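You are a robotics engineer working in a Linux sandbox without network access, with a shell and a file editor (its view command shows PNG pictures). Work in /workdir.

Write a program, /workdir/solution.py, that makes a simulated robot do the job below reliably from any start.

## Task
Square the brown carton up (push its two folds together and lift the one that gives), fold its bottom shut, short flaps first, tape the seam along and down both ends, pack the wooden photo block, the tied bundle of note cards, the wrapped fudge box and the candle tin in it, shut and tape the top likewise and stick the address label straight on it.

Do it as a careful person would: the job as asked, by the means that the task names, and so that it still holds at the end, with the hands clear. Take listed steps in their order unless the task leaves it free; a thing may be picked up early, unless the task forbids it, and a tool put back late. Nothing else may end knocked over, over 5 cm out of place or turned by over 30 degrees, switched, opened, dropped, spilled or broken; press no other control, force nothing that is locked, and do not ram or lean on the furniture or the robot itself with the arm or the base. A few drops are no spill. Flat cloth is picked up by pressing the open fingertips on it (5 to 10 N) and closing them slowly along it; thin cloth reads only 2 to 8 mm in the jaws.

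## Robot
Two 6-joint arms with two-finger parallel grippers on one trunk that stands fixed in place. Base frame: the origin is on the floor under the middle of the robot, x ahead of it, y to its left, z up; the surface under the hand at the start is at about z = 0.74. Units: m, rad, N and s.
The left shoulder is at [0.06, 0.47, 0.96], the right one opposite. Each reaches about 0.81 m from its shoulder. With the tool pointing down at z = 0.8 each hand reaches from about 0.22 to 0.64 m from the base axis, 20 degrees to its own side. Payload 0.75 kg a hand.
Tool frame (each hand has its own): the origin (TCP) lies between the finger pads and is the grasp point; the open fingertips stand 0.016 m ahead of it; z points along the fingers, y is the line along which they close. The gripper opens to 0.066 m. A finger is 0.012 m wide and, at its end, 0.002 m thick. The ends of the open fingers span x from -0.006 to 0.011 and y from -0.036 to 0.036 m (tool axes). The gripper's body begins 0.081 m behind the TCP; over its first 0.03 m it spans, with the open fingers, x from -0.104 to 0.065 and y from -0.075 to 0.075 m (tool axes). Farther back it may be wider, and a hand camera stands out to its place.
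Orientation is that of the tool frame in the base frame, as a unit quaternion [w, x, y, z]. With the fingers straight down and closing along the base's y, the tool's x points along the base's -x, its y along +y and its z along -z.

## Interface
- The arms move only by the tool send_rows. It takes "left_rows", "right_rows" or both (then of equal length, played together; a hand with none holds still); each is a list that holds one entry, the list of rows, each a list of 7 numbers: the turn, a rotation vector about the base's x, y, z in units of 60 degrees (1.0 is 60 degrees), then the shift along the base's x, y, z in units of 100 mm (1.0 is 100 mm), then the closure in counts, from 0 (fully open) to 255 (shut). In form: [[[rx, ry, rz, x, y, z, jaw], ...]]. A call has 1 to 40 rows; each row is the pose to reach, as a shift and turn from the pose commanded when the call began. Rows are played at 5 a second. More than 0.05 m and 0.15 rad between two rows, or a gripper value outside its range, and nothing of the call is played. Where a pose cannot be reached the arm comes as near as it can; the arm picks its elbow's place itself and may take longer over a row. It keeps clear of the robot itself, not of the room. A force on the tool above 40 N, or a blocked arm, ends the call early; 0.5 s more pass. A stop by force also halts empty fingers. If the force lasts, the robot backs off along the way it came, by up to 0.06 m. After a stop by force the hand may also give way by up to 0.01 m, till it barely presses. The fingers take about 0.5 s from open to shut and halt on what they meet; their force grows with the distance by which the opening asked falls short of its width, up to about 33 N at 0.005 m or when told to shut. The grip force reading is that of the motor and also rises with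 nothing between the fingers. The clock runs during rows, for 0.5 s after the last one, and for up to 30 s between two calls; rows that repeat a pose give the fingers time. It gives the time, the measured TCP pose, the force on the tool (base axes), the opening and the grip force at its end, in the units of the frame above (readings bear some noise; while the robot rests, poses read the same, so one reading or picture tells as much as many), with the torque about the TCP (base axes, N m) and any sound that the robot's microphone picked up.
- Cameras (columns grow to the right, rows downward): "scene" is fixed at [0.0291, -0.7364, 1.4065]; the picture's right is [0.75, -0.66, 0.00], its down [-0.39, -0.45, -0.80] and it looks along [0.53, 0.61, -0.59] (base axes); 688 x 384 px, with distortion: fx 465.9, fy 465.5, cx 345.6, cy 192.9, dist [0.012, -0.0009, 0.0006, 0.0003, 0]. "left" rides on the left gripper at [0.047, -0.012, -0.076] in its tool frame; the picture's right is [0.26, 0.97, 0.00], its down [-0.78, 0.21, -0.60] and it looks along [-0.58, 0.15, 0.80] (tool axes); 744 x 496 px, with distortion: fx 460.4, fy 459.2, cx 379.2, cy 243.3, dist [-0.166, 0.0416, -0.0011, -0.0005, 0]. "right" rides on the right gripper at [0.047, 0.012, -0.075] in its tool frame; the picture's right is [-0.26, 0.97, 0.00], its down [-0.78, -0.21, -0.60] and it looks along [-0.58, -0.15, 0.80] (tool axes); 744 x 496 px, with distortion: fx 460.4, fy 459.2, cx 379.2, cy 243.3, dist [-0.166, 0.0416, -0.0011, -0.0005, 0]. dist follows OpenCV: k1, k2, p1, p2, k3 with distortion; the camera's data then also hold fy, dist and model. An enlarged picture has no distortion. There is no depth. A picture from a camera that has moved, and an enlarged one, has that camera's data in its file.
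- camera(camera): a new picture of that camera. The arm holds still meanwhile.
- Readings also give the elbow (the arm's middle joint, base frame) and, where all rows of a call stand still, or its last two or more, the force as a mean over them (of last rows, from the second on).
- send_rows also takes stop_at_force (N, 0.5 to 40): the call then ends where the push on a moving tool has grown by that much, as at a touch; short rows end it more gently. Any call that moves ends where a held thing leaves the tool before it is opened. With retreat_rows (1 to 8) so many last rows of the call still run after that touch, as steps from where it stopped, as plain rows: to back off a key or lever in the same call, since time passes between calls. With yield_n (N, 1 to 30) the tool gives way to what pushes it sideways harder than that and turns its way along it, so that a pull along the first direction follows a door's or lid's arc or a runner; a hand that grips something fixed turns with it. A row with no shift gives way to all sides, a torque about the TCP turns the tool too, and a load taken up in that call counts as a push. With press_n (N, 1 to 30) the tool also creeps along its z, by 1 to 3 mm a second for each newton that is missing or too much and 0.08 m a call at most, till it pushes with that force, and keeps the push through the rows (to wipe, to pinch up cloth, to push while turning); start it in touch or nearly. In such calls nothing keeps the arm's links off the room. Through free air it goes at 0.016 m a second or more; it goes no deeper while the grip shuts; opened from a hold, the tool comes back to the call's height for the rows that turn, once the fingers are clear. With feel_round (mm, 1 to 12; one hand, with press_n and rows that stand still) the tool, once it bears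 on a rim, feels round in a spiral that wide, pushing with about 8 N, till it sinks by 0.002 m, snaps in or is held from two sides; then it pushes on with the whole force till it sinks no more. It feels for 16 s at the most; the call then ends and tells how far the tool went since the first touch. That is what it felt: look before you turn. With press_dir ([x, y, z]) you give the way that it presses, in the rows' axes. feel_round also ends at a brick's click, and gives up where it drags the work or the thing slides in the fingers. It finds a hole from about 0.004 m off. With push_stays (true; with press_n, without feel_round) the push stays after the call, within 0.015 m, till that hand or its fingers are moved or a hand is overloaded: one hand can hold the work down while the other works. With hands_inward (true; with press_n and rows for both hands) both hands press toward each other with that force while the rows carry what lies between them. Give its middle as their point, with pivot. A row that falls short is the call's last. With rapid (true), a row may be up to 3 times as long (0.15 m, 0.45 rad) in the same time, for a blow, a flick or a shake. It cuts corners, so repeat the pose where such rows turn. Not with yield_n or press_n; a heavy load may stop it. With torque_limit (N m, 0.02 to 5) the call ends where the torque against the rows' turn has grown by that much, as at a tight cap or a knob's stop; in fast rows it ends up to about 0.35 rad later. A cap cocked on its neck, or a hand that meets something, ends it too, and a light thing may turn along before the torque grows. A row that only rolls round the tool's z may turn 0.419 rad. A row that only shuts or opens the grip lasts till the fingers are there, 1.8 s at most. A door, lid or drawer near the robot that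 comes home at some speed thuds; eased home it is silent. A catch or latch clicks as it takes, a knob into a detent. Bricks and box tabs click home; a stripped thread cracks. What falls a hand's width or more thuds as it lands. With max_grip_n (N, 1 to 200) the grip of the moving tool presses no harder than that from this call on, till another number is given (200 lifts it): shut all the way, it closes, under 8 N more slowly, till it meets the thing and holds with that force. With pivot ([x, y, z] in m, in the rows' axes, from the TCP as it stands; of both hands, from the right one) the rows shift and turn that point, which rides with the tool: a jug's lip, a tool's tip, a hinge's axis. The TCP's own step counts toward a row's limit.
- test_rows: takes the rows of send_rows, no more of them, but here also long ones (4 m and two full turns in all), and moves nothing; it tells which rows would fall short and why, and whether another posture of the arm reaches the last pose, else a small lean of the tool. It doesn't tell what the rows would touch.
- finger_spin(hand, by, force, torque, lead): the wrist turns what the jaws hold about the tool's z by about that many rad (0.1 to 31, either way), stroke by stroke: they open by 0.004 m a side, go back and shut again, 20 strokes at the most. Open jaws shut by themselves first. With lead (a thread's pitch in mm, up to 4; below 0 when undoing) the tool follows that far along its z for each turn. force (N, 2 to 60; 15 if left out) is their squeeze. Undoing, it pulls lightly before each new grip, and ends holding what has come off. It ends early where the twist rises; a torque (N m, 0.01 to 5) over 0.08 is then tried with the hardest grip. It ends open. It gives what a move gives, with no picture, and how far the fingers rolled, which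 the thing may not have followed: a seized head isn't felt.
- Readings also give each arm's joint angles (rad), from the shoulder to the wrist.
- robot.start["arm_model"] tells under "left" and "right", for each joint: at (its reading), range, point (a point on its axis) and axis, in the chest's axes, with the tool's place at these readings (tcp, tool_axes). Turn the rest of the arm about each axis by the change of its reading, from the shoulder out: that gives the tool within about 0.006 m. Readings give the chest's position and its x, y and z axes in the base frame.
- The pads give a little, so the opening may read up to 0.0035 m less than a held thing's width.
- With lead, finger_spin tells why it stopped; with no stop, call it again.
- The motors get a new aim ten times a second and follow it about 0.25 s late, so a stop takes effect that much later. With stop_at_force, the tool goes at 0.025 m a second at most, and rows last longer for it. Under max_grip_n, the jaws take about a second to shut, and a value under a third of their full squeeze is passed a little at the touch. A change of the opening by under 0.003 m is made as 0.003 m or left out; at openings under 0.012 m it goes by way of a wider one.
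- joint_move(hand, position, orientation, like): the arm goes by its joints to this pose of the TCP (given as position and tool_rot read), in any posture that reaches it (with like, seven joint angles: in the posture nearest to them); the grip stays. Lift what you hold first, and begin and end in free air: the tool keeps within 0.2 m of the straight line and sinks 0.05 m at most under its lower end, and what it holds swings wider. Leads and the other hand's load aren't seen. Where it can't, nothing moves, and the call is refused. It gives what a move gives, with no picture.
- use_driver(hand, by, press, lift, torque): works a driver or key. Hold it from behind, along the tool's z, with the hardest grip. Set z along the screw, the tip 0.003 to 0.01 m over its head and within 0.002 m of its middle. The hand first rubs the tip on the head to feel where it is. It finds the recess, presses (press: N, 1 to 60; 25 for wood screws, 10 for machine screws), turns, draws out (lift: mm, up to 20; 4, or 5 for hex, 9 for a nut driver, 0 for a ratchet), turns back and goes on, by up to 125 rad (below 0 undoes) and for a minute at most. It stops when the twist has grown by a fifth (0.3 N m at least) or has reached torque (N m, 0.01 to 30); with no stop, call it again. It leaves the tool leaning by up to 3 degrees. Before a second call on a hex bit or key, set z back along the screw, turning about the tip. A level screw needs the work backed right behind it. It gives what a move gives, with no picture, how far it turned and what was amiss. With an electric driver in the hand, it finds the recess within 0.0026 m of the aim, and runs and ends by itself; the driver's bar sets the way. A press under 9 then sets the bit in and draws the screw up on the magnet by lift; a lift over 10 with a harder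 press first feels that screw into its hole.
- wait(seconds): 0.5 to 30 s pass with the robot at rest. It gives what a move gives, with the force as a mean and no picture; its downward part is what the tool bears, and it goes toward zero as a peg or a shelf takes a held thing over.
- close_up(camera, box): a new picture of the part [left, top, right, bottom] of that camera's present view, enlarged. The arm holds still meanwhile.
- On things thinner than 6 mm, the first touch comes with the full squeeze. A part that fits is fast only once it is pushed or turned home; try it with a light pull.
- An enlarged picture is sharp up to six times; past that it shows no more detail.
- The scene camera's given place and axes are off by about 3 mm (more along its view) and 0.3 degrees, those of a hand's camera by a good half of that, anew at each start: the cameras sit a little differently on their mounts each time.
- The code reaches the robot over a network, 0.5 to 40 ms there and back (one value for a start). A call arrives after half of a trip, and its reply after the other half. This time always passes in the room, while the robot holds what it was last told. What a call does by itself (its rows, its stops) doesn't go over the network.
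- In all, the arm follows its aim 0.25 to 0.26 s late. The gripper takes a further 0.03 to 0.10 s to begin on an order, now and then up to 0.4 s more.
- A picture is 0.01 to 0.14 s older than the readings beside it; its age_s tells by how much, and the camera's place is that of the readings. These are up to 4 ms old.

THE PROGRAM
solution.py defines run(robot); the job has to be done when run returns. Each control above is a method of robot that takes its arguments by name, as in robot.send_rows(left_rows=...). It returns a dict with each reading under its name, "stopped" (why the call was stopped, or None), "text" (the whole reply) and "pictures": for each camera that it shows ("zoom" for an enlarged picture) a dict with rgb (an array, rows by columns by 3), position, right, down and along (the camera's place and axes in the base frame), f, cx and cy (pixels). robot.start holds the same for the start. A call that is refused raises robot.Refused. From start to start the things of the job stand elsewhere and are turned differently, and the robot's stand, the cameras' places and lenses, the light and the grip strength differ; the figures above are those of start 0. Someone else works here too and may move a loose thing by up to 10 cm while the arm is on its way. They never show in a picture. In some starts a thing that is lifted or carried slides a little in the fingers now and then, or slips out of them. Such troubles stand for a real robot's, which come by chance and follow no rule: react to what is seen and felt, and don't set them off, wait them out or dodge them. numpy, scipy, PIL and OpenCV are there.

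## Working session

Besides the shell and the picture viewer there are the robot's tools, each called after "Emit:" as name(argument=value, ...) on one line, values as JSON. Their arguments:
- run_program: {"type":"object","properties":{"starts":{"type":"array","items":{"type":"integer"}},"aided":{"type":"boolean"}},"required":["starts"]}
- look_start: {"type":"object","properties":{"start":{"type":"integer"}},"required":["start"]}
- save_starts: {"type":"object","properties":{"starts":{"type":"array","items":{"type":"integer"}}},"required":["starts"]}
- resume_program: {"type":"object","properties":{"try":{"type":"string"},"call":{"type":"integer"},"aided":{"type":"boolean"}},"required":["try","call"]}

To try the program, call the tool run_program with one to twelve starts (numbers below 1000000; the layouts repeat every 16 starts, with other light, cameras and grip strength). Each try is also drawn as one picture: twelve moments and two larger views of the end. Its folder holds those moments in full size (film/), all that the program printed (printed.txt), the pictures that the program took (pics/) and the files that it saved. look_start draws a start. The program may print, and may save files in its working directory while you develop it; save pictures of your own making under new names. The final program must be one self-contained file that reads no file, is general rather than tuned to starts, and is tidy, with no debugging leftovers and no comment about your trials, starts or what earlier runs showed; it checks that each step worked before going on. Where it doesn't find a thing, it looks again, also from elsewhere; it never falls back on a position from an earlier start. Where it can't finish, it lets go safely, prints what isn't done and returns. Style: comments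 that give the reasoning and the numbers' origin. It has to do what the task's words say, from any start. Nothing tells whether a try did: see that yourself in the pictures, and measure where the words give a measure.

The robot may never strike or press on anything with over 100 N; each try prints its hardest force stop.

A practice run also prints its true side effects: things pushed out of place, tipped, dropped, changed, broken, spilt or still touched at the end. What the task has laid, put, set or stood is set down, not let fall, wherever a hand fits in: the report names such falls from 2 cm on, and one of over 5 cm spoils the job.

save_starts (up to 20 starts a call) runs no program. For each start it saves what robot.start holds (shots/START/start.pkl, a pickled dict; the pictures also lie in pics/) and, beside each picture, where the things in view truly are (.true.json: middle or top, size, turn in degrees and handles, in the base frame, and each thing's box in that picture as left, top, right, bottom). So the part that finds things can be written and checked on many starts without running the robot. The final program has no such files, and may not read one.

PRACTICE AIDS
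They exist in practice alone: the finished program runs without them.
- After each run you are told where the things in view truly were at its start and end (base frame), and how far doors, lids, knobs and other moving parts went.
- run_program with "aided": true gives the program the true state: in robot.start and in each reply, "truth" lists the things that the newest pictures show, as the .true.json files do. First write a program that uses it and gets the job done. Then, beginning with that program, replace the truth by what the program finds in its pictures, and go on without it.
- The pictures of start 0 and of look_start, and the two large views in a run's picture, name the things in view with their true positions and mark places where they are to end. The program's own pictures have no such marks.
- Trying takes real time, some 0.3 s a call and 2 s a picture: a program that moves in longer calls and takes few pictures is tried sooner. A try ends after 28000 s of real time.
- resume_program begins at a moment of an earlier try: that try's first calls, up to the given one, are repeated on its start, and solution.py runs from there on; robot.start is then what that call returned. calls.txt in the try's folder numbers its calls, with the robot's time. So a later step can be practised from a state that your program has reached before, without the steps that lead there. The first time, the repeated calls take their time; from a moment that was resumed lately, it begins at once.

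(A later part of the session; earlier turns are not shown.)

```bash
cd /workdir; cat src/k_tape.py src/w_main.py
```

```text
ROLLER = vec(0, 0, GUN_AXIS)
GUN_GRIP = at_tip(vec(-0.185, 0.031, GUN_AXIS - 0.017), aim(-Z, -Y))  # on the handle, as near the roll as there is room
GUN_LOAD = 0.6
HANDLE = 0.022

# The roller's way in the box's axes: x, height over the top, the gun's slant, and the face that it presses on. Its
# radius is 0.012 m. A stop is given twice where a face is first met. On the walls the gun slants steeply: the push
# then runs nearly along the handle, which would otherwise rock between the pads before the roller bears enough.
# The far wall is met well under the short flap's crease, whose groove would hold the roller. There the slant also keeps the
# blade off the tape; it bites at about -44 degrees, and with the roller any lower the roll would meet the edge first.
FACES = {None: 0 * X, "near": -X, "top": -Z, "far": X}
UP_THE_END = [(0.14, -0.05, 45, None), (0.1155, -0.05, 48, "near"), (0.1155, -0.046, 54, "near"),
              (0.1155, -0.022, 56, "near"), (0.1155, 0.0, 56, "near")]
ONTO_THE_TOP = [(0.117, 0.029, 30, None), (0.087, 0.025, 20, None), (0.087, 0.012, 20, "top"), (0.087, 0.012, 20, "top"),
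                (0.058, 0.012, 10, "top")]
ALONG = [(0.03, 0.012, 3, "top")]
ACROSS_AND_DOWN = [(-0.01, 0.012, -12, "top"), (-0.05, 0.012, -31, "top"), (-0.094, 0.012, -55, "top"),
                   (-0.124, 0.013, -60, None), (-0.124, -0.021, -62, None), (-0.1155, -0.021, -64, "far"),
                   (-0.1155, -0.021, -64, "far"), (-0.1155, -0.035, -64, "far"), (-0.1155, -0.05, -60, "far")]
CUTTING = [(-0.1155, z, slant, "far") for z, last in ((-0.051, -30), (-0.042, -30), (-0.032, -26))
           for slant in range(-50, last + 1, 4)]
AWAY = [(-0.14, -0.05, -38, None), (-0.16, 0.04, -15, None), (-0.05, 0.09, 0, None)]
ROLLER_PUSH = 6  # the tape takes from about 5 N on
ROCKING = 8  # as the handle rocks between the pads, the roller sinks by so many times what the jaws are prised open
READY, SHOWING = (0.2, -0.04, 0, None), (0.19, 0.03, 0, None)
TAPE_WEB = block(0, 0.089, -0.0002, 0.0002, -0.024, 0.024).moved(pose((-0.009, -0.006, GUN_AXIS), rot_z(122 * DEG)))


def gun_at(box, x, z, slant, *_):
    """The gun's pose with its roller over the seam's line. At no slant the handle points straight up."""
    u = -vec(math.sin(slant * DEG), 0, math.cos(slant * DEG))
    return box.T @ pose((x, 0, box.top + z), np.column_stack([u, cross(-Y, u), -Y])) @ pose(-ROLLER)


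def holding_seam(box, z):
    """The left hand's open fingers press both long flaps down, at the end that is taped last."""
    return box.T @ hand_at((-0.06, 0, box.top + z), -20, 0, Y)


def holding_margin(box, x, z):
    """The left hand presses beside the tape's track, leaning out of the gun's way."""
    return box.T @ hand_at((x, 0.057, box.top + z), -15, 40, vec(-1, -0.3, 0))


def gun_sweep(bench, poses):
    return Sweep((Hand(bench.right, G @ GUN_GRIP, HANDLE, True) for G in poses),
                 (part.moved(G) for G in poses for part in bench.gun.parts))


def taping_sweep(bench, box):
    holds = [holding_seam(box, 0), holding_seam(box, 0.07), holding_margin(box, -0.04, 0), holding_margin(box, -0.13, 0.05)]
    return Sweep(Hand(bench.left, T, OPEN) for T in holds) + gun_sweep(
        bench, [gun_at(box, *stop) for stop in [READY] + (UP_THE_END + ONTO_THE_TOP + ALONG + ACROSS_AND_DOWN)[::2] + CUTTING[5:6] + AWAY])


def raising(lying, ready, x, y, roll, haste):
    """The gun's poses from lying to hanging ready; x, y is where the grip is while the gun is tipped up.

    Held level, it would twist in the fingers, so its nose stays on the table until it hangs steeply. It is first
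    swung to point left, and the hand rolls a little, as that is the way which the wrist's range allows. With more
    haste the grip is drawn back sooner, so that the swinging nose keeps off what stands behind.
    """
    grip, yaw, poses = apply(lying, GUN_GRIP[:3, 3]), place_of(lying)[2], []
    for s in np.linspace(0, 1, 25):
        up = np.interp(s, (0.06, 0.3, 1), (0, 12, 63))
        R = (rot_z(np.interp(s, (0, 0.3, 1), (yaw, 0.45 * yaw + 55 * DEG, 100 * DEG))) @ rot_y(up * DEG) @
             rot_x(-roll * DEG * max(0, 1 - up / 30)))
        p = grip + vec((x - grip[0]) * min(1, haste * s), (y - grip[1]) * min(1, 2 * s), 0) - R @ GUN_GRIP[:3, 3]
        if up:
            p[2] = TABLE - 0.008 * R[2, 0]
        poses.append(pose(p, R))
    a, b = apply(poses[-1], GUN_GRIP[:3, 3]), apply(ready, GUN_GRIP[:3, 3])
    turn = math.atan2(ready[1, 2], ready[0, 2]) % (2 * math.pi) - 100 * DEG
    for s in np.linspace(0, 1, 25)[1:]:
        R = rot_z(100 * DEG + turn * s) @ rot_y((63 + 27 * min(1, 2 * s)) * DEG)
        poses.append(pose(a + (b - a) * s + 0.04 * math.sin(math.pi * s) * Z - R @ GUN_GRIP[:3, 3], R))
    return poses


def plan_raising(bench, box):
    arm, ready = bench.right, gun_at(box, *READY)
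    solids = [solid.grown(-0.005) for solid in bench.fixtures(bench.gun)] + box.solids

    def merit(option):
        poses = raising(bench.gun.T, ready, *option)
        first = arm.chain.ik(poses[0] @ GUN_GRIP, True)
        # The forearm's roll starts near its limit, which has to be the one that it then turns away from.
        return -1 if first is None or first[3] < 0 else gun_sweep(bench, poses[:8] + poses[8::3]).merit(solids, ease=0.06)

    options = [(abs(x - 0.42) + abs(y + 0.48) + roll / 50 + haste / 20, (x, y, roll, haste)) for x in (0.38, 0.42)
               for y in (-0.48, -0.52, -0.57) for roll in (3, 5, 7.5, 10, 13, 16) for haste in (2, 6)]
    return choose(options, merit, "raising the tape gun")


def grip_handle(bench, arm, T, flip):
    bench.travel(arm, shifted(T, 0.07 * Z), flip, OPEN)
    bench.settle(arm)
    bench.go(arm, T, step=0.012)
    if arm.lag[2] < 0.006:
        bench.grip(arm, SHUT, max_grip_n=200)
    if abs(arm.width - HANDLE) > 0.005:
        bench.grip(arm, OPEN)
        bench.shift(arm, 0.08 * Z)
        raise Failed("the fingers miss the tape gun's handle")


def take_gun(bench):
    gun, arm, box = bench.gun, bench.right, bench.box
    bench.confirm(gun, bench.view([arm], gun, apply(gun.T, gun.middle), vec(-0.15, 0, 1), 0.33))
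    way = raising(gun.T, gun_at(box, *READY), *plan_raising(bench, box))
    make_room(bench, gun_sweep(bench, way[::2]))
    grip_handle(bench, arm, way[0] @ GUN_GRIP, True)
    bench.hold(arm, gun, GUN_GRIP, 0)
    bench.gun_way = way
    move_gun(bench, range(1, len(way)))


def move_gun(bench, stations):
    """Along a part of the gun's way. The hand bears none of the weight at first, then some, then all."""
    arm = bench.right
    for share, group in itertools.groupby(stations, lambda k: (k >= 2) + (k >= 25)):
        arm.load = GUN_LOAD * share / 2
        bench.play({arm: [bench.gun_way[k] @ arm.grasp for k in group]})


def return_gun(bench):
    """Lay the gun back where it was, by the way it came."""
    arm, way = bench.right, bench.gun_way
    # Only a slide along the handle lasts; a turn in the fingers is undone as the gun comes to lie.
    arm.carry(bench.gun, shifted(GUN_GRIP, (arm.grasp - GUN_GRIP)[0, 3] * X), arm.load)
    station = int(np.argmin([np.dot(gap(arm.goal, G @ arm.grasp), (1, 0.2)) for G in way]))
    bench.travel(arm, way[station] @ arm.grasp, flip=True)
    move_gun(bench, range(station, -1, -1))
    bench.release(arm, OPEN)
    bench.shift(arm, 0.08 * Z, step=0.015)
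    bench.park(arm)


def fetch_gun(bench):
    """Draw the lying gun back to its place by the handle, if it has slipped out or crept away with use."""
    gun, home = bench.gun, bench.spots["gun"]
    if not gun.fallen and is_at(gun, home, 2):
        return
    holds = [(abs(lean) / 100 + abs(side) / 30, [Hand(arm, GUN_GRIP @ pose(R=R), OPEN, flip)])
             for arm in bench.arms for flip in (False, True) for lean in (0, -15, 15) for side in (0, -6, 6)
             for turn in (0, math.pi) for R in [rot_y(lean * DEG) @ rot_x(side * DEG) @ rot_z(turn)]]
    for _ in range(6):
        bench.seek(gun)
        if is_at(gun, home, 1.5):
            gun.fallen = False
            return
        (hand,), stations = plan_stage(bench, gun, home, holds)
        bench.park(bench.other(hand.arm))
        grip_handle(bench, hand.arm, gun.T @ hand.T, hand.flip)
        shove(bench, gun, [hand], stations)
        bench.grip(hand.arm, OPEN)
        bench.shift(hand.arm, 0.07 * Z)
    raise Failed("the tape gun doesn't get back to its place")


def see_gun(bench):
    """The gun turns and slides a little in the fingers, and its tape takes only within 0.01 m of the seam's line."""
    box, arm, gun = bench.box, bench.right, bench.gun
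    bench.go(arm, gun_at(box, *SHOWING) @ arm.grasp)
    G, grip = arm.pose @ inv(arm.grasp), arm.grasp[:3, 3]
    pictures = [bench.view([bench.left], gun, apply(G, (-0.06, 0.02, GUN_AXIS)), box.T[:3, :3] @ way, 0.3)
                for way in ((-1, 0, 0.5), (-1, -0.6, 0.6))]

    def moved(p):
        return pose(grip + p[:3], rot(p[3:])) @ pose(-grip)

    fits = [Fit(pictures, lambda p: put(gun.parts + [TAPE_WEB], G @ moved(p)), (slide, 0, 0, 0, turn * DEG, 0),
                (0.015, 0.003, 0.005, 0.04, 0.1, 0.04)) for slide in (0, 0.01, 0.02, 0.03) for turn in range(-9, 10, 3)]
    fit = max(fits, key=lambda fit: fit.support)
    if fit.support < 0.55:
        raise Failed("the tape gun can't be made out in the hand")
    # A hanging gun may not follow a turn of the hand, so the hand is only shifted.
    arm.carry(gun, shifted(arm.grasp, ROLLER - apply(moved(fit.p), ROLLER)), GUN_LOAD)
    arm.held_width = arm.width
    bench.go(arm, gun_at(box, *READY) @ arm.grasp)


def roll_tape(bench, stops, misses):
    """Tells whether tape was heard coming off the roll.

    `misses` tells for each face how far beyond its model the roller comes to rest; it is learnt on the way.
    """
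    arm, box, ripping = bench.right, bench.box, False
    roller = arm.push_at = apply(inv(arm.grasp), ROLLER)
    for x, z, slant, face in stops:
        way = box.T[:3, :3] @ FACES[face]
        arm.push = ROLLER_PUSH * way
        if face in ("near", "far"):
            z += ROCKING * np.clip(arm.width - arm.held_width, 0, 0.003)
        bench.go(arm, shifted(gun_at(box, x, z, slant), misses[face] * way) @ arm.grasp, step=0.008)
        ripping |= "rip" in bench.heard
        beyond = (apply(arm.pose, roller) - apply(arm.goal, roller)) @ way
        if arm.width > arm.held_width + 0.0018:  # the handle prises the jaws open, so the roller does bear
            beyond = min(beyond, 0)
        misses[face] = np.clip(misses[face] + 0.8 * beyond, -0.012, 0.02)
    return ripping


def lay_tape(bench):
    """The left hand holds the flaps shut while the right one rolls tape up one end, along the seam and down the other."""
    left, right, box, misses = bench.left, bench.right, bench.box, dict.fromkeys(FACES, 0.0)
    bench.see_box(arms=[left])
    see_gun(bench)
    bench.travel(left, holding_seam(box, 0.07), jaw=OPEN)
    left.push = -14 * Z
    bench.go(left, holding_seam(box, 0.002), step=0.006)
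    if not roll_tape(bench, UP_THE_END, misses):
        roll_tape(bench, [(0.15, -0.002, 25, None), READY], misses)
        left.relax()
        bench.go(left, holding_seam(box, 0.07))
        raise Failed("the tape doesn't take on the box's end")
    box.flaps[:] = 90 * DEG
    roll_tape(bench, ONTO_THE_TOP, misses)
    if right.lag @ box.T[:3, 0] > 0.011:  # the tape has pulled the roller back over the edge; land farther in
        roll_tape(bench, ONTO_THE_TOP[:1] + [(x - 0.015, *rest) for x, *rest in ONTO_THE_TOP[1:]], misses)
    # Hanging, the gun's weight has turned it one way in the fingers. Rolling on the top, it comes straight again and
    # goes a degree beyond, which is 0.003 m at the roller.
    right.grasp = shifted(right.grasp, (min(0, (GUN_GRIP - right.grasp)[2, 3]) - 0.003) * Z)
    roll_tape(bench, ALONG, misses)
    # The tape now keeps the flaps down. The left hand makes way, but still has to hold the box against the tape's pull.
    left.relax()
    bench.go(left, holding_seam(box, 0.03), shifted(holding_seam(box, 0.05), box.T[:3, :3] @ vec(-0.07, 0.03, 0)))
    bench.swing(left, holding_margin(box, -0.13, 0.05))
    bench.go(left, holding_margin(box, -0.04, 0.03), jaw=SHUT)
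    left.push = -14 * Z
    bench.go(left, holding_margin(box, -0.04, 0.002), step=0.008)
    roll_tape(bench, ACROSS_AND_DOWN, misses)
    for stop in CUTTING:
        roll_tape(bench, [stop], misses)
        if "snap" in bench.heard:
            break
    roll_tape(bench, AWAY[:2], misses)
    left.relax()
    bench.shift(left, box.T[:3, :3] @ vec(0, 0.04, 0.04))
    bench.park(left)
    roll_tape(bench, AWAY[2:], misses)
    right.relax()
    box.taped = True


def check_tape(bench):
    """Tape has to show on both sides of the seam all along it, and down to 0.04 m under the top on both ends."""
    box = bench.box
    pictures = bench.see_box(loose=(2, 3))
    if not box.taped:
        raise Failed("the tape doesn't hold the flaps down")
    parts = {"seam": patch(-0.09, 0.09, -0.006, 0.006, box.top, 10, 2)}
    for arm, side, name in zip(bench.arms, (-1, 1), ("far end", "near end")):
        parts[name] = vec(*[(side * (LONG + CARD / 2), y, box.top - z) for y in (-0.006, 0.006) for z in (0.015, 0.028, 0.04)])
        way = box.T[:3, :3] @ vec(1.3 * side, -0.3, 1)
        pictures.append(bench.view([arm], box, apply(box.T, parts[name].mean(0)), way, 0.3))
    for name, points in parts.items():
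        taped = False
        for picture in pictures:
            # The tape's colour is up to three times as deep as that of the card on either side; less where it glares.
            rows = apply(box.T, [points + y * Y for y in (0, -0.048, 0.048)])
            uv, seen = picture.pixels(rows)
            depth = np.linalg.norm(sample(picture.chroma, uv), axis=2)
            hidden = box.solids[0].grown(-0.001).hides(picture.eye, rows[0])
            taped = taped | (seen.all(0) & ~hidden & (depth[0] > 1.15 * depth[1:].max(0)))
        if taped.mean() < 0.8:
            raise Failed(f"the tape isn't on the {name}")


def tape_once(bench):
    fetch_gun(bench)
    if not is_at(bench.box, bench.spots["work"], 3):
        slide_box(bench, bench.spots["work"])
    make_room(bench, taping_sweep(bench, bench.box))
    bench.park(bench.left)
    take_gun(bench)
    lay_tape(bench)
    bench.attempt(empty_hands)
    check_tape(bench)


def tape_seam(bench):
    bench.see_wares()
    bench.attempt(tape_once, tries=5)


def closing_sweep(bench, box):
    return (flap_sweep(bench, box, on_short_flap, (-18, 90, 155)) + flap_sweep(bench, box, on_long_flap, (-15, 90)) +
            taping_sweep(bench, box))


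def work_sweep(bench, place):
    """Both hands work on the box at this place, bottom up and upright."""
    upright = Box(place, RIM_UPRIGHT, (0, 0, -60, -60))
    return (closing_sweep(bench, Box(place, RIM_BOTTOM_UP)) + closing_sweep(bench, upright) +
            flap_sweep(bench, upright, in_long_flap, (12, -105)) + flap_sweep(bench, upright, on_long_flap, (-75,)))


def plan_spots(bench):
    """Choose where the carton is to be for each step: within reach, and as far right as that and the gun allow."""
    fixtures = bench.fixtures()

    def overhang(place):
        return max(0, bench.front - apply(on_table(*place), outline(LONG, WIDE, 0))[:, 0].min())

    def for_work(place):
        merit = work_sweep(bench, place).merit(bench.fixtures(bench.gun))
        try:
            return merit if merit <= 0 or plan_raising(bench, Box(place, RIM_BOTTOM_UP, (90, 90, 50, 50))) else 0
        except Failed:
            return 0

    def grid(xs, ys, yaws, cost):
        return [(cost(x, y, yaw) + 5 * overhang(place), place)
                for x in xs for y in ys for yaw in yaws for place in [vec(x, y, yaw * DEG)] if overhang(place) < 0.045]

    xs = np.arange(0.345, 0.44, 0.015)
    y_work = np.clip(bench.gun.place[1] + 0.45, -0.1, 0)
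    spots = bench.spots = {"gun": bench.gun.place, "flat": choose_flat_spot(bench)}
    spots["work"] = choose(grid(xs, np.arange(-0.12, 0.05, 0.02), (-60, -50, -40), lambda x, y, yaw: 2 * abs(y - y_work) + abs(yaw + 50) / 100 + abs(x - 0.375)),
                           for_work, "working on the box")
    spots["turn"] = choose(grid(xs, np.arange(-0.2, 0.01, 0.02), (-90,), lambda x, y, yaw: abs(y - spots["work"][1] + 0.04) + abs(x - 0.4)),
                           lambda place: min(turning_sweep(bench, place).merit(fixtures), caging_merit(bench, Box(place, RIM_BOTTOM_UP))),
                           "turning the box over")
    spots["pack"] = choose(grid(xs, np.arange(-0.27, -0.05, 0.02), (-90, -70, -50), lambda x, y, yaw: 2 * (y + 0.27) + abs(yaw + 50) / 200 + abs(x - 0.39)),
                           lambda place: packing_sweep(bench, Box(place, RIM_UPRIGHT, (0, 0, -60, -60))).merit(fixtures), "packing")
    stations = [box_in_stance(standing_up(spots["flat"])[-1]).T, on_table(*spots["work"]), on_table(*spots["turn"])]
    moves = Sweep([], [FOOT.moved(F) for a, b in zip(stations, stations[1:]) for F in line(a, b, 0.04, 0.2)] +
                  [block(-0.13, 0.13, -0.17, 0.17, 0, 0.01).moved(on_table(*spots["pack"]))])  # a hand must get at the wares
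    sweeps = squaring_sweep(bench, spots["flat"]), work_sweep(bench, spots["work"]), turning_sweep(bench, spots["turn"]), moves
    bench.wanted = np.concatenate([sweep.low for sweep in sweeps])


def empty_hands(bench):
    """Stop pushing, let go of any flap, and put back what the hands hold."""
    for arm in bench.arms:
        arm.relax()
        arm.goal, arm.q_goal = arm.pose, arm.q  # a move may have been given up before it was played
    bench.regain()
    for arm in bench.arms:
        if not arm.thing and arm.jaw == SHUT and arm.width > 0.0007:
            bench.grip(arm, min(arm.width + 0.02, OPEN))
    for arm in bench.arms:
        if arm.thing is bench.gun:
            bench.park(bench.left)
            return_gun(bench)
        elif arm.thing:
            bench.travel(arm, shifted(arm.taken_at, 0.03 * Z))
            put_down(bench, arm, arm.taken_at, on_top=True)


def bring_to_work(bench):
    bench.see_wares()
    bench.attempt(pull_box, bench.spots["work"])
    make_room(bench, closing_sweep(bench, bench.box))


def shut_flaps(bench):
    bench.attempt(fold_short_flaps)
    bench.attempt(fold_long_flaps)


STEPS = [("finding the things", [survey, touch_table, plan_spots]),
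         ("squaring the carton", [clear_table, square_up]),
         ("folding its bottom shut", [bring_to_work, shut_flaps]),
         ("taping the bottom", [tape_seam]),
         ("packing", [turn_over, open_up, pack_all]),
         ("shutting the top", [bring_to_work, shut_flaps]),
         ("taping the top", [tape_seam]),
         ("sticking the label on", [stick_label]),
         ("tidying up", [fetch_gun, Bench.park])]


def run(robot):
    bench = Bench(robot)
    for k, (_, actions) in enumerate(STEPS):
        try:
            for action in actions:
                action(bench)
        except Failed as why:
            print(f"Stopped, as {why}. Not done: {', '.join(name for name, _ in STEPS[k:])}.")
            for action in (empty_hands, Bench.park):
                with contextlib.suppress(Failed):
                    action(bench)
            return
```

```bash
cd /workdir; cat src/i_carry.py src/l_pack.py src/m_label.py
```

```text
PEEK = pose((0.045, 0, -0.1))  # from a grasp to where the camera sees the thing clear of the fingers


def grasps(ware):
    """Pairs (cost, tool pose in the ware's axes) for taking it across its narrow side, by its upper part."""
    return [(abs(lean) / 100 + abs(side) / 25, at_tip(Z * ware.grip_level, R))
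            for turn in range(0, 360, 30 if ware.round else 180) for lean in range(-24, 25, 8) for side in (-7, 0, 7)
            for R in [rot_z(turn * DEG) @ aim(-Z, X) @ rot_y(lean * DEG) @ rot_x(side * DEG)]]


def grasp_merit(bench, arm, ware, T):
    """The fingers must keep off what is to stay in place, but may brush a loose neighbour."""
    sweep = Sweep(Hand(arm, P, ware.width + 0.012) for P in (T, shifted(T, 0.035 * Z), T @ PEEK))
    loose = bench.solids(t for t in bench.wares + [bench.flat] if t is not ware)
    merit = sweep.merit([solid.grown(0.003) for solid in bench.fixtures()] + bench.solids([bench.box]), 0.012)
    return merit if merit <= 0 else min(merit, (clearance(sweep.points, loose) + 0.003) / 0.01)


def holds_on(bench, ware):
    """Each arm's best few ways to take a ware where it lies: pairs (cost, (arm, grasp))."""
    holds = []
    for arm in bench.arms:
        rated = [(cost, grasp_merit(bench, arm, ware, ware.T @ G), G) for cost, G in grasps(ware)]
        holds += sorted(((cost + 1 - merit, (arm, G)) for cost, merit, G in rated if merit > 0), key=lambda p: p[0])[:10]
    return holds


def pick_up(bench, arm, ware, G):
    bench.park(bench.other(arm))
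    bench.travel(arm, ware.T @ G @ PEEK, jaw=OPEN)
    bench.confirm(ware, bench.picture(arm, ware))
    T = ware.T @ G
    bench.go(arm, shifted(T, 0.03 * Z), jaw=ware.width + 0.012)
    bench.settle(arm)
    bench.go(arm, T, step=0.01)
    if arm.lag[2] < 0.005:
        bench.grip(arm, SHUT, max_grip_n=12)  # 5 times the heaviest ware's need, and too little to dent a box
    if not -0.006 < arm.width - ware.width < 0.004:
        bench.grip(arm, ware.width + 0.012)
        bench.shift(arm, 0.05 * Z)
        raise Failed(f"the fingers miss the {ware.name}")
    bench.hold(arm, ware, G, 0.08)
    bench.shift(arm, 0.03 * Z, step=0.015)


def put_down(bench, arm, T, on_top=False):
    """Lower the held ware to the tool pose T, let go and rise. Tells whether it got down, not onto another thing.

    It may have slid in the fingers by as much as they reach down its sides, and then lands that much earlier.
    """
    ware = arm.thing
    for height in (0.022, 0.011, 0):
        bench.go(arm, shifted(T, height * Z), step=0.012 if height else 0.005)
        if arm.lag[2] > 0.007:
            break
        if height:
            bench.settle(arm, tries=1)
    down = arm.pose[2, 3] - T[2, 3] < 0.016
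    if not (down or on_top):
        bench.shift(arm, 0.03 * Z)
        raise Failed(f"the {ware.name} comes down on something")
    bench.release(arm, ware.width + 0.008)
    bench.shift(arm, 0.035 * Z, step=0.012)
    return down


def move_ware(bench, ware, places, use=lambda place: 1):
    """Take a ware to the best of the pairs (cost, place); use(place) tells how well a place serves."""
    options = [(a + b, (*hold, place)) for a, hold in holds_on(bench, ware) for b, place in places]

    def merit(option):
        arm, G, place = option
        value = 1.4 * grasp_merit(bench, arm, ware, on_table(*place) @ G) - 0.4  # here there is a choice, so no tight fit
        return value if value <= 0 else min(value, use(place))

    arm, G, place = choose(options, merit, f"moving the {ware.name}")
    pick_up(bench, arm, ware, G)
    T = on_table(*place) @ G
    bench.travel(arm, shifted(T, 0.03 * Z))
    put_down(bench, arm, T)


def free_places(bench, ware, busy, cost):
    """The best places, by cost(places), for a ware: on the table, off the points `busy` and with room for fingers."""
    places = np.stack(np.meshgrid(np.arange(bench.front + 0.03, 0.62, 0.012), np.arange(-0.3, bench.edge - 0.03, 0.012),
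                                  np.arange(0, 180, 45) * DEG), -1).reshape(-1, 3)
    body, bays = (spread_out(part.skin(0.02), places) for part in (ware.parts[0], ware.bay))

    def room(points, solids):
        flat = points.reshape(-1, 3)
        return np.min([solid.distance(flat) for solid in solids], axis=0).reshape(len(places), -1).min(1)

    def off(points):
        return cKDTree(np.r_[points[:, :2], [[9, 9]]]).query(body[..., :2])[0].min(1)

    others = [other for other in bench.wares if other is not ware and other.place is not None]
    loose = bench.solids(others + [bench.flat, bench.box])
    inside = np.minimum(body[..., 0].min(1) - bench.front, bench.edge - body[..., 1].max(1))
    free = (inside > 0.008) & (off(busy) > 0.016) & (room(body, loose) > 0.008) & (room(body, bench.fixtures()) > 0.02)
    hemmed = room(body, [other.bay.moved(other.T) for other in others] + TRUNK) < 0
    costs = cost(places) + 0.3 * (off(bench.wanted) < 0.02) + 0.3 * (room(bays, loose) < 0) + 0.3 * hemmed
    best = np.flatnonzero(free)[np.argsort(costs[free])]
    # Neighbouring places are alike, so beyond the first few only some are kept. The poorer ones are for a hand that
    # doesn't reach the best.
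    return [(costs[i], places[i]) for i in np.r_[best[:20], best[20:300:5], best[300::len(best) // 100 + 1]]]


def move_aside(bench, ware, busy):
    """Off the points `busy`, and to the left where there is room."""
    if clearance(busy, ware.solids) < 0.01:
        move_ware(bench, ware, free_places(bench, ware, busy, lambda p: 0.5 * (bench.edge - p[:, 1])))


def clear_table(bench):
    """The wares are easiest to get at while the carton lies flat, so they go now where no step will meet them."""
    for ware in sorted(bench.wares, key=lambda ware: -ware.place[1]):
        with contextlib.suppress(NoRoom):
            bench.attempt(move_aside, ware, bench.wanted)
    bench.see_wares()


def make_room(bench, sweep):
    """Move the wares that are in the way of a step aside."""
    for _ in range(10):
        blocking = [ware for ware in bench.wares if ware.place is not None and clearance(sweep.low, ware.solids) < 0.01]
        if not blocking:
            return
        costs = {ware: min([cost for cost, _ in holds_on(bench, ware)], default=9) for ware in blocking}
        bench.attempt(move_aside, min(blocking, key=lambda ware: costs[ware] - 3 * ware.place[1]), sweep.low)
        bench.see_wares()
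    raise Failed("the wares stay in the way")


def plan_shove(bench, thing, place, holds):
    """Plan to slide a thing to a place with one of the holds: pairs (cost, hands in the thing's axes).

    Gives the hands and the stations on the way, and clears that way.
    """
    A, B = thing.T, on_table(*place)
    aside = [shifted(A, d) for d in (0.04 * Y, -0.04 * Y, -0.04 * X)] + [shifted(B, -0.1 * X)]
    vias = [[], [pose(B[:3, 3], A[:3, :3])], [pose(A[:3, 3], B[:3, :3])]] + [[via] for via in aside]

    def sweep(option):
        hands, stations = option
        way = [A] + [F for a, b in zip([A] + stations, stations) for F in line(a, b, 0.03, 0.15)]
        return (Sweep(hand._replace(T=F @ shifted(hand.T, 0.045 * Z) @ pose(-0.03 * Z)) for F in (A, B) for hand in hands) +
                Sweep((hand._replace(T=F @ hand.T) for F in way for hand in hands),
                      (part.moved(F) for F in way[1:] for part in thing.parts)))

    fixtures = bench.fixtures(thing) + bench.solids([bench.box] * (thing is not bench.box))
    fixtures = [solid.grown(-0.004) for solid in fixtures]  # the thing may lie right beside them at first
    options = [(cost + 0.05 * len(via), (hands, via + [B])) for cost, hands in holds for via in vias]
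    option = choose(options, lambda option: sweep(option).merit(fixtures, 0.015), f"moving the {thing.name}")
    make_room(bench, sweep(option))
    return option


def plan_stage(bench, thing, place, holds):
    """The same, but for only a part of the way if no one hold stays within reach for all of it."""
    for share in (1, 0.7, 0.5, 0.25):
        with contextlib.suppress(NoRoom):
            return plan_shove(bench, thing, place_of(blend(thing.T, on_table(*place), share)), holds)
    raise NoRoom(f"there is no room or reach for moving the {thing.name}")


def shove(bench, thing, hands, stations):
    """The hands have hold of the thing; take it through the stations. Their pushes turn with it."""
    way = [F for a, b in zip([thing.T] + stations, stations) for F in line(a, b, 0.012, 0.06)]
    bench.play({hand.arm: [F @ hand.T for F in way] for hand in hands},
               pushes={hand.arm: [(F @ inv(thing.T))[:3, :3] @ hand.arm.push for F in way] for hand in hands})
    bench.settle(*(hand.arm for hand in hands), within=0.004, tries=1)
    thing.place = place_of(way[-1])


def is_at(thing, place, slack=1.0):
    distance, angle = gap(thing.T, on_table(*place))
    return distance < 0.012 * slack and angle < 5 * DEG * slack


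FLOOR = 0.0075  # the box's floor is two layers of card
# Where each ware is set down in the box, and the end that it is then pushed to. The hand's rail fits between the
# short flaps only near the middle. The two low wares go to the ends, where the short flaps dip in when they are folded.
SLOTS = [((-0.018, 0), -1), ((0.012, 0), 1), ((0, 0.032), 0), ((0, -0.036), 0)]


def in_box(x, y, z, lean=0):
    """The hand reaching into the box, with its camera toward the robot."""
    return at_tip(vec(x, y, FLOOR + z), aim(-Z, -X) @ rot_y(lean * DEG))


def way_in(box, ware, slot, lean):
    """Down into the box nearer its middle, so that the ware can't catch on the rim, then over to the slot."""
    x, y = slot
    return [box.T @ in_box(x, y * share, ware.grip_level + z, lean)
            for share, z in ((0.6, 0.13), (0.6, 0.066), (0.6, 0.055), (1, 0.043), (1, 0.033), (1, 0))]


def packing_sweep(bench, box):
    hands = [Hand(bench.right, T, OPEN) for ware, (slot, _) in zip(bench.wares, SLOTS) for T in way_in(box, ware, slot, 0)]
    return Sweep(hands, box.solids + [FOOT.moved(box.T)])


def push_to_end(bench, ware, x, end):
    """The shut fingers go down behind the ware and open, which pushes it on beyond where the hand could go."""
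    arm, B = bench.right, bench.box.T
    behind = x - end * (ware.width / 2 + 0.008)
    bench.go(arm, B @ in_box(behind, 0, 0.042), jaw=SHUT)
    bench.settle(arm)
    bench.go(arm, B @ in_box(behind, 0, 0.0095), step=0.01)
    bench.go(arm, B @ in_box(end * 0.008, 0, 0.0095), step=0.005)
    for jaw in (0.022, 0.044, OPEN, 0.055):
        bench.grip(arm, jaw)
    bench.go(arm, B @ in_box(0, 0, 0.045))


def plan_packing(bench, ware, slot):
    """The hand's lean in the box, and a function that rates a place of the ware and gives the best grasp there."""
    arm, box = bench.right, bench.box
    solids = [solid.grown(-0.003) for solid in box.solids]
    lean = choose([(abs(lean) / 100, lean) for lean in (0, -5, 5, -10, 10)],
                  lambda lean: Sweep(Hand(arm, T, OPEN) for T in way_in(box, ware, slot, lean)).merit(solids, 0.012),
                  f"packing the {ware.name}")
    holds = [pose(-FLOOR * Z, rot_z(turn * DEG)) @ in_box(0, 0, ware.grip_level, lean)
             for turn in range(0, 360, 30 if ware.round else 180)]

    def best_hold(place):
        return max(((grasp_merit(bench, arm, ware, on_table(*place) @ G), G) for G in holds), key=lambda pair: pair[0])

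    return lean, best_hold


def pack(bench, ware, slot, end):
    arm, box = bench.right, bench.box
    if ware.place is None:  # it has slipped out over the box and lies in it
        return
    best_hold = plan_packing(bench, ware, slot)[1]
    if best_hold(ware.place)[0] < 0.6:  # then it is first brought within the right hand's reach
        near = vec(bench.front + 0.07, box.place[1] + 0.22)
        places = free_places(bench, ware, np.zeros((0, 3)), lambda p: 2 * np.linalg.norm(p[:, :2] - near, axis=1))
        move_ware(bench, ware, places, lambda place: best_hold(place)[0])
    bench.see_box(loose=(0, 1))
    lean, best_hold = plan_packing(bench, ware, slot)
    merit, G = best_hold(ware.place)
    if merit <= 0:
        raise Moved(f"the {ware.name} lies awkwardly")
    pick_up(bench, arm, ware, G)
    way = way_in(box, ware, slot, lean)
    bench.travel(arm, way[0])
    bench.settle(arm)
    for T in way[1:-1]:
        bench.go(arm, T, step=0.015)
        if arm.lag[2] > 0.006 and T is not way[-2]:  # in the last step it may already stand on another ware
            bench.go(arm, way[0])
            raise Failed("the hand catches on the box")
    on_floor = put_down(bench, arm, way[-1], on_top=True)
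    ware.place = None
    if end and on_floor:
        push_to_end(bench, ware, slot[0], end)
    bench.go(arm, way[2], way[0])


def find_fallen(bench, ware):
    """A ware that slipped out over the open box is looked for in there first."""
    box = bench.box
    if box and box.rim == RIM_UPRIGHT and clearance(ware.T[None, :3, 3], [FOOT.moved(box.T)]) < 0.03:
        picture = bench.view([bench.right], ware, apply(box.T, FLOOR * Z), Z, 0.34)
        inside = ware.moved(pose(FLOOR * Z))
        if inside.find([picture], box.place[:2] - 0.08, box.place[:2] + 0.08):
            if clearance(inside.T[None, :3, 3], [FOOT.moved(box.T)]) <= 0:
                ware.place = None
    if ware.place is not None:
        bench.seek(ware)
    ware.fallen = False


def open_up(bench):
    bench.see_wares()
    bench.attempt(spread_long_flaps)
    bench.attempt(pull_box, bench.spots["pack"])
    bench.wanted = np.zeros((0, 3))


def pack_all(bench):
    for ware, slot in zip(bench.wares, SLOTS):
        bench.attempt(pack, ware, *slot)


PINCH = -0.04  # the label stands out over its feeder from x = -0.057 to -0.034
# The fingertips' x and height in the label's axes, and their pitch. Drawn off backward and up, the label peels free.
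PEELING = [(PINCH, -0.001, 15), (-0.05, 0.009, 15), (-0.09, 0.019, 15), (-0.14, 0.049, 15), (-0.14, 0.12, 15)]
# The free end hangs down and lands first, so the hand draws back as it sinks and the label lies down without a hump.
LAYING = [(-0.026, 0.062, 15), (-0.028, 0.042, 15), (-0.036, 0.024, 17), (PINCH, 0.011, 20)]


def pinching(F, skew, x, z, pitch, back=0.0):
    """The left hand, closing upright; `skew` turns it about the fingertips, and `back` draws it back along itself."""
    return F @ at_tip(vec(x, 0, z) - back * heading(skew), rot_z(skew) @ aim(rot_y(pitch * DEG) @ X, Z))


def dabbing(F, x, z):
    return F @ hand_at((x, 0, z), 11, 0, -Y)


def label_frames(bench, box):
    return shifted(bench.label.T, LABEL_LEVEL * Z), shifted(box.T, box.top * Z)


def label_sweeps(bench, box, skew):
    F, top = label_frames(bench, box)
    fetch = [pinching(F, skew, *stop) for stop in PEELING + [(*PEELING[0], 0.06)]]
    lay = [pinching(top, skew, *stop) for stop in LAYING + [(*LAYING[-1], 0.09)]]
    dabs = [Hand(bench.right, dabbing(top, x, z), 0.043) for x in (0.04, -0.047) for z in (0, 0.06)]
    return [Sweep(Hand(bench.left, T, 0.022, True) for T in poses) for poses in (fetch, lay)] + [Sweep(dabs, box.solids)]


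def plan_label(bench):
    """Where the box is to stand, and the skew of the pinch. The level hand needs the room before the feeder."""
    def merit(option):
        box = Box(option[0], RIM_UPRIGHT, [90] * 4)
        fetch, lay, dabs = label_sweeps(bench, box, option[1])
        value = min(fetch.merit(bench.fixtures(bench.label) + box.solids), (lay + dabs).merit(bench.fixtures()))
        return value if value <= 0 or option[0] is bench.box.place else min(value, caging_merit(bench, box))

    places = [(0, bench.box.place)] + [(0.15 - y / 5, vec(x, y, yaw * DEG)) for x in bench.front + vec(0.09, 0.13)
                                       for y in np.arange(-0.26, -0.05, 0.04) for yaw in (-90, -70, -50)]
    return choose([(cost + abs(skew) / 100, (place, skew * DEG)) for cost, place in places for skew in (0, 15, -15, -30, -40)],
                  merit, "the address label")


def take_label(bench, skew):
    label, arm = bench.label, bench.left
    middle = label.T[:3, 3] + LABEL_LEVEL * Z
    bench.confirm(label, *(bench.view([arm], label, middle, way, 0.24) for way in (vec(-0.3, 0.1, 1), vec(-1, 0.5, 0.8))))
    F = shifted(label.T, LABEL_LEVEL * Z)
    bench.travel(arm, pinching(F, skew, PINCH, 0.004, 15, 0.055), flip=True, jaw=0.022)
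    bench.settle(arm)
    bench.go(arm, pinching(F, skew, *PEELING[0]), step=0.01)
    bench.settle(arm)
    bench.grip(arm, SHUT, max_grip_n=200)
    bench.go(arm, *(pinching(F, skew, *stop) for stop in PEELING[1:-1]), step=0.007)
    bench.go(arm, pinching(F, skew, *PEELING[-1]))


def dab(bench, top, x, stay=False):
    """The right hand's fingertips press on the label, one to either side of its middle line."""
    arm = bench.right
    bench.go(arm, dabbing(top, x, 0.015))
    arm.push = -6 * Z
    bench.go(arm, dabbing(top, x, 0.001), step=0.005)
    if not stay:
        arm.relax()
        bench.go(arm, dabbing(top, x, 0.015), step=0.008)


def lay_label(bench, skew):
    """The left hand lays the label along the seam, and lets go once the right one has pressed the far half on."""
    left, right = bench.arms
    top = label_frames(bench, bench.box)[1]
    bench.travel(left, pinching(top, skew, LAYING[0][0], 0.11, 15), flip=True)
    bench.go(left, pinching(top, skew, *LAYING[0]))
    bench.settle(left)
    bench.go(left, *(pinching(top, skew, *stop) for stop in LAYING[1:]), step=0.005)
    bench.travel(right, dabbing(top, 0.04, 0.07), jaw=0.043)
    dab(bench, top, 0.04)
    dab(bench, top, 0.005, stay=True)
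    bench.grip(left, 0.008)
    for back, step in ((0.012, 0.004), (0.045, 0.008), (0.09, 0.02)):
        bench.go(left, pinching(top, skew, *LAYING[-1], back), step=step)
    bench.park(left)
    right.relax()
    bench.go(right, dabbing(top, 0.005, 0.04), step=0.008)


def see_label(bench):
    """The label on the box, or None."""
    pictures, box = bench.see_box(), bench.box
    label = stuck_label(box.top, box.place[2])
    return label if label.find(pictures, box.place[:2] - 0.05, box.place[:2] + 0.05) else None


def label_once(bench):
    """Gives the angle between the label and the seam."""
    if not see_label(bench):
        place, skew = plan_label(bench)
        slide_box(bench, place)
        bench.park(bench.right)
        take_label(bench, skew)
        lay_label(bench, skew)
    top = label_frames(bench, bench.box)[1]
    bench.park(bench.left)
    bench.travel(bench.right, dabbing(top, 0.005, 0.04), jaw=0.043)
    for x in (0.005, -0.022, -0.047, 0.047):
        dab(bench, top, x)
    bench.go(bench.right, dabbing(top, 0.047, 0.07))
    label = see_label(bench)
    if not label:
        raise Failed("the label isn't on the box")
    return gap(label.T, bench.box.T)[1]


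def stick_label(bench):
    askew = bench.attempt(label_once)
    if askew > 8 * DEG:
        raise Failed(f"the label is {askew / DEG:.0f} degrees askew")
```

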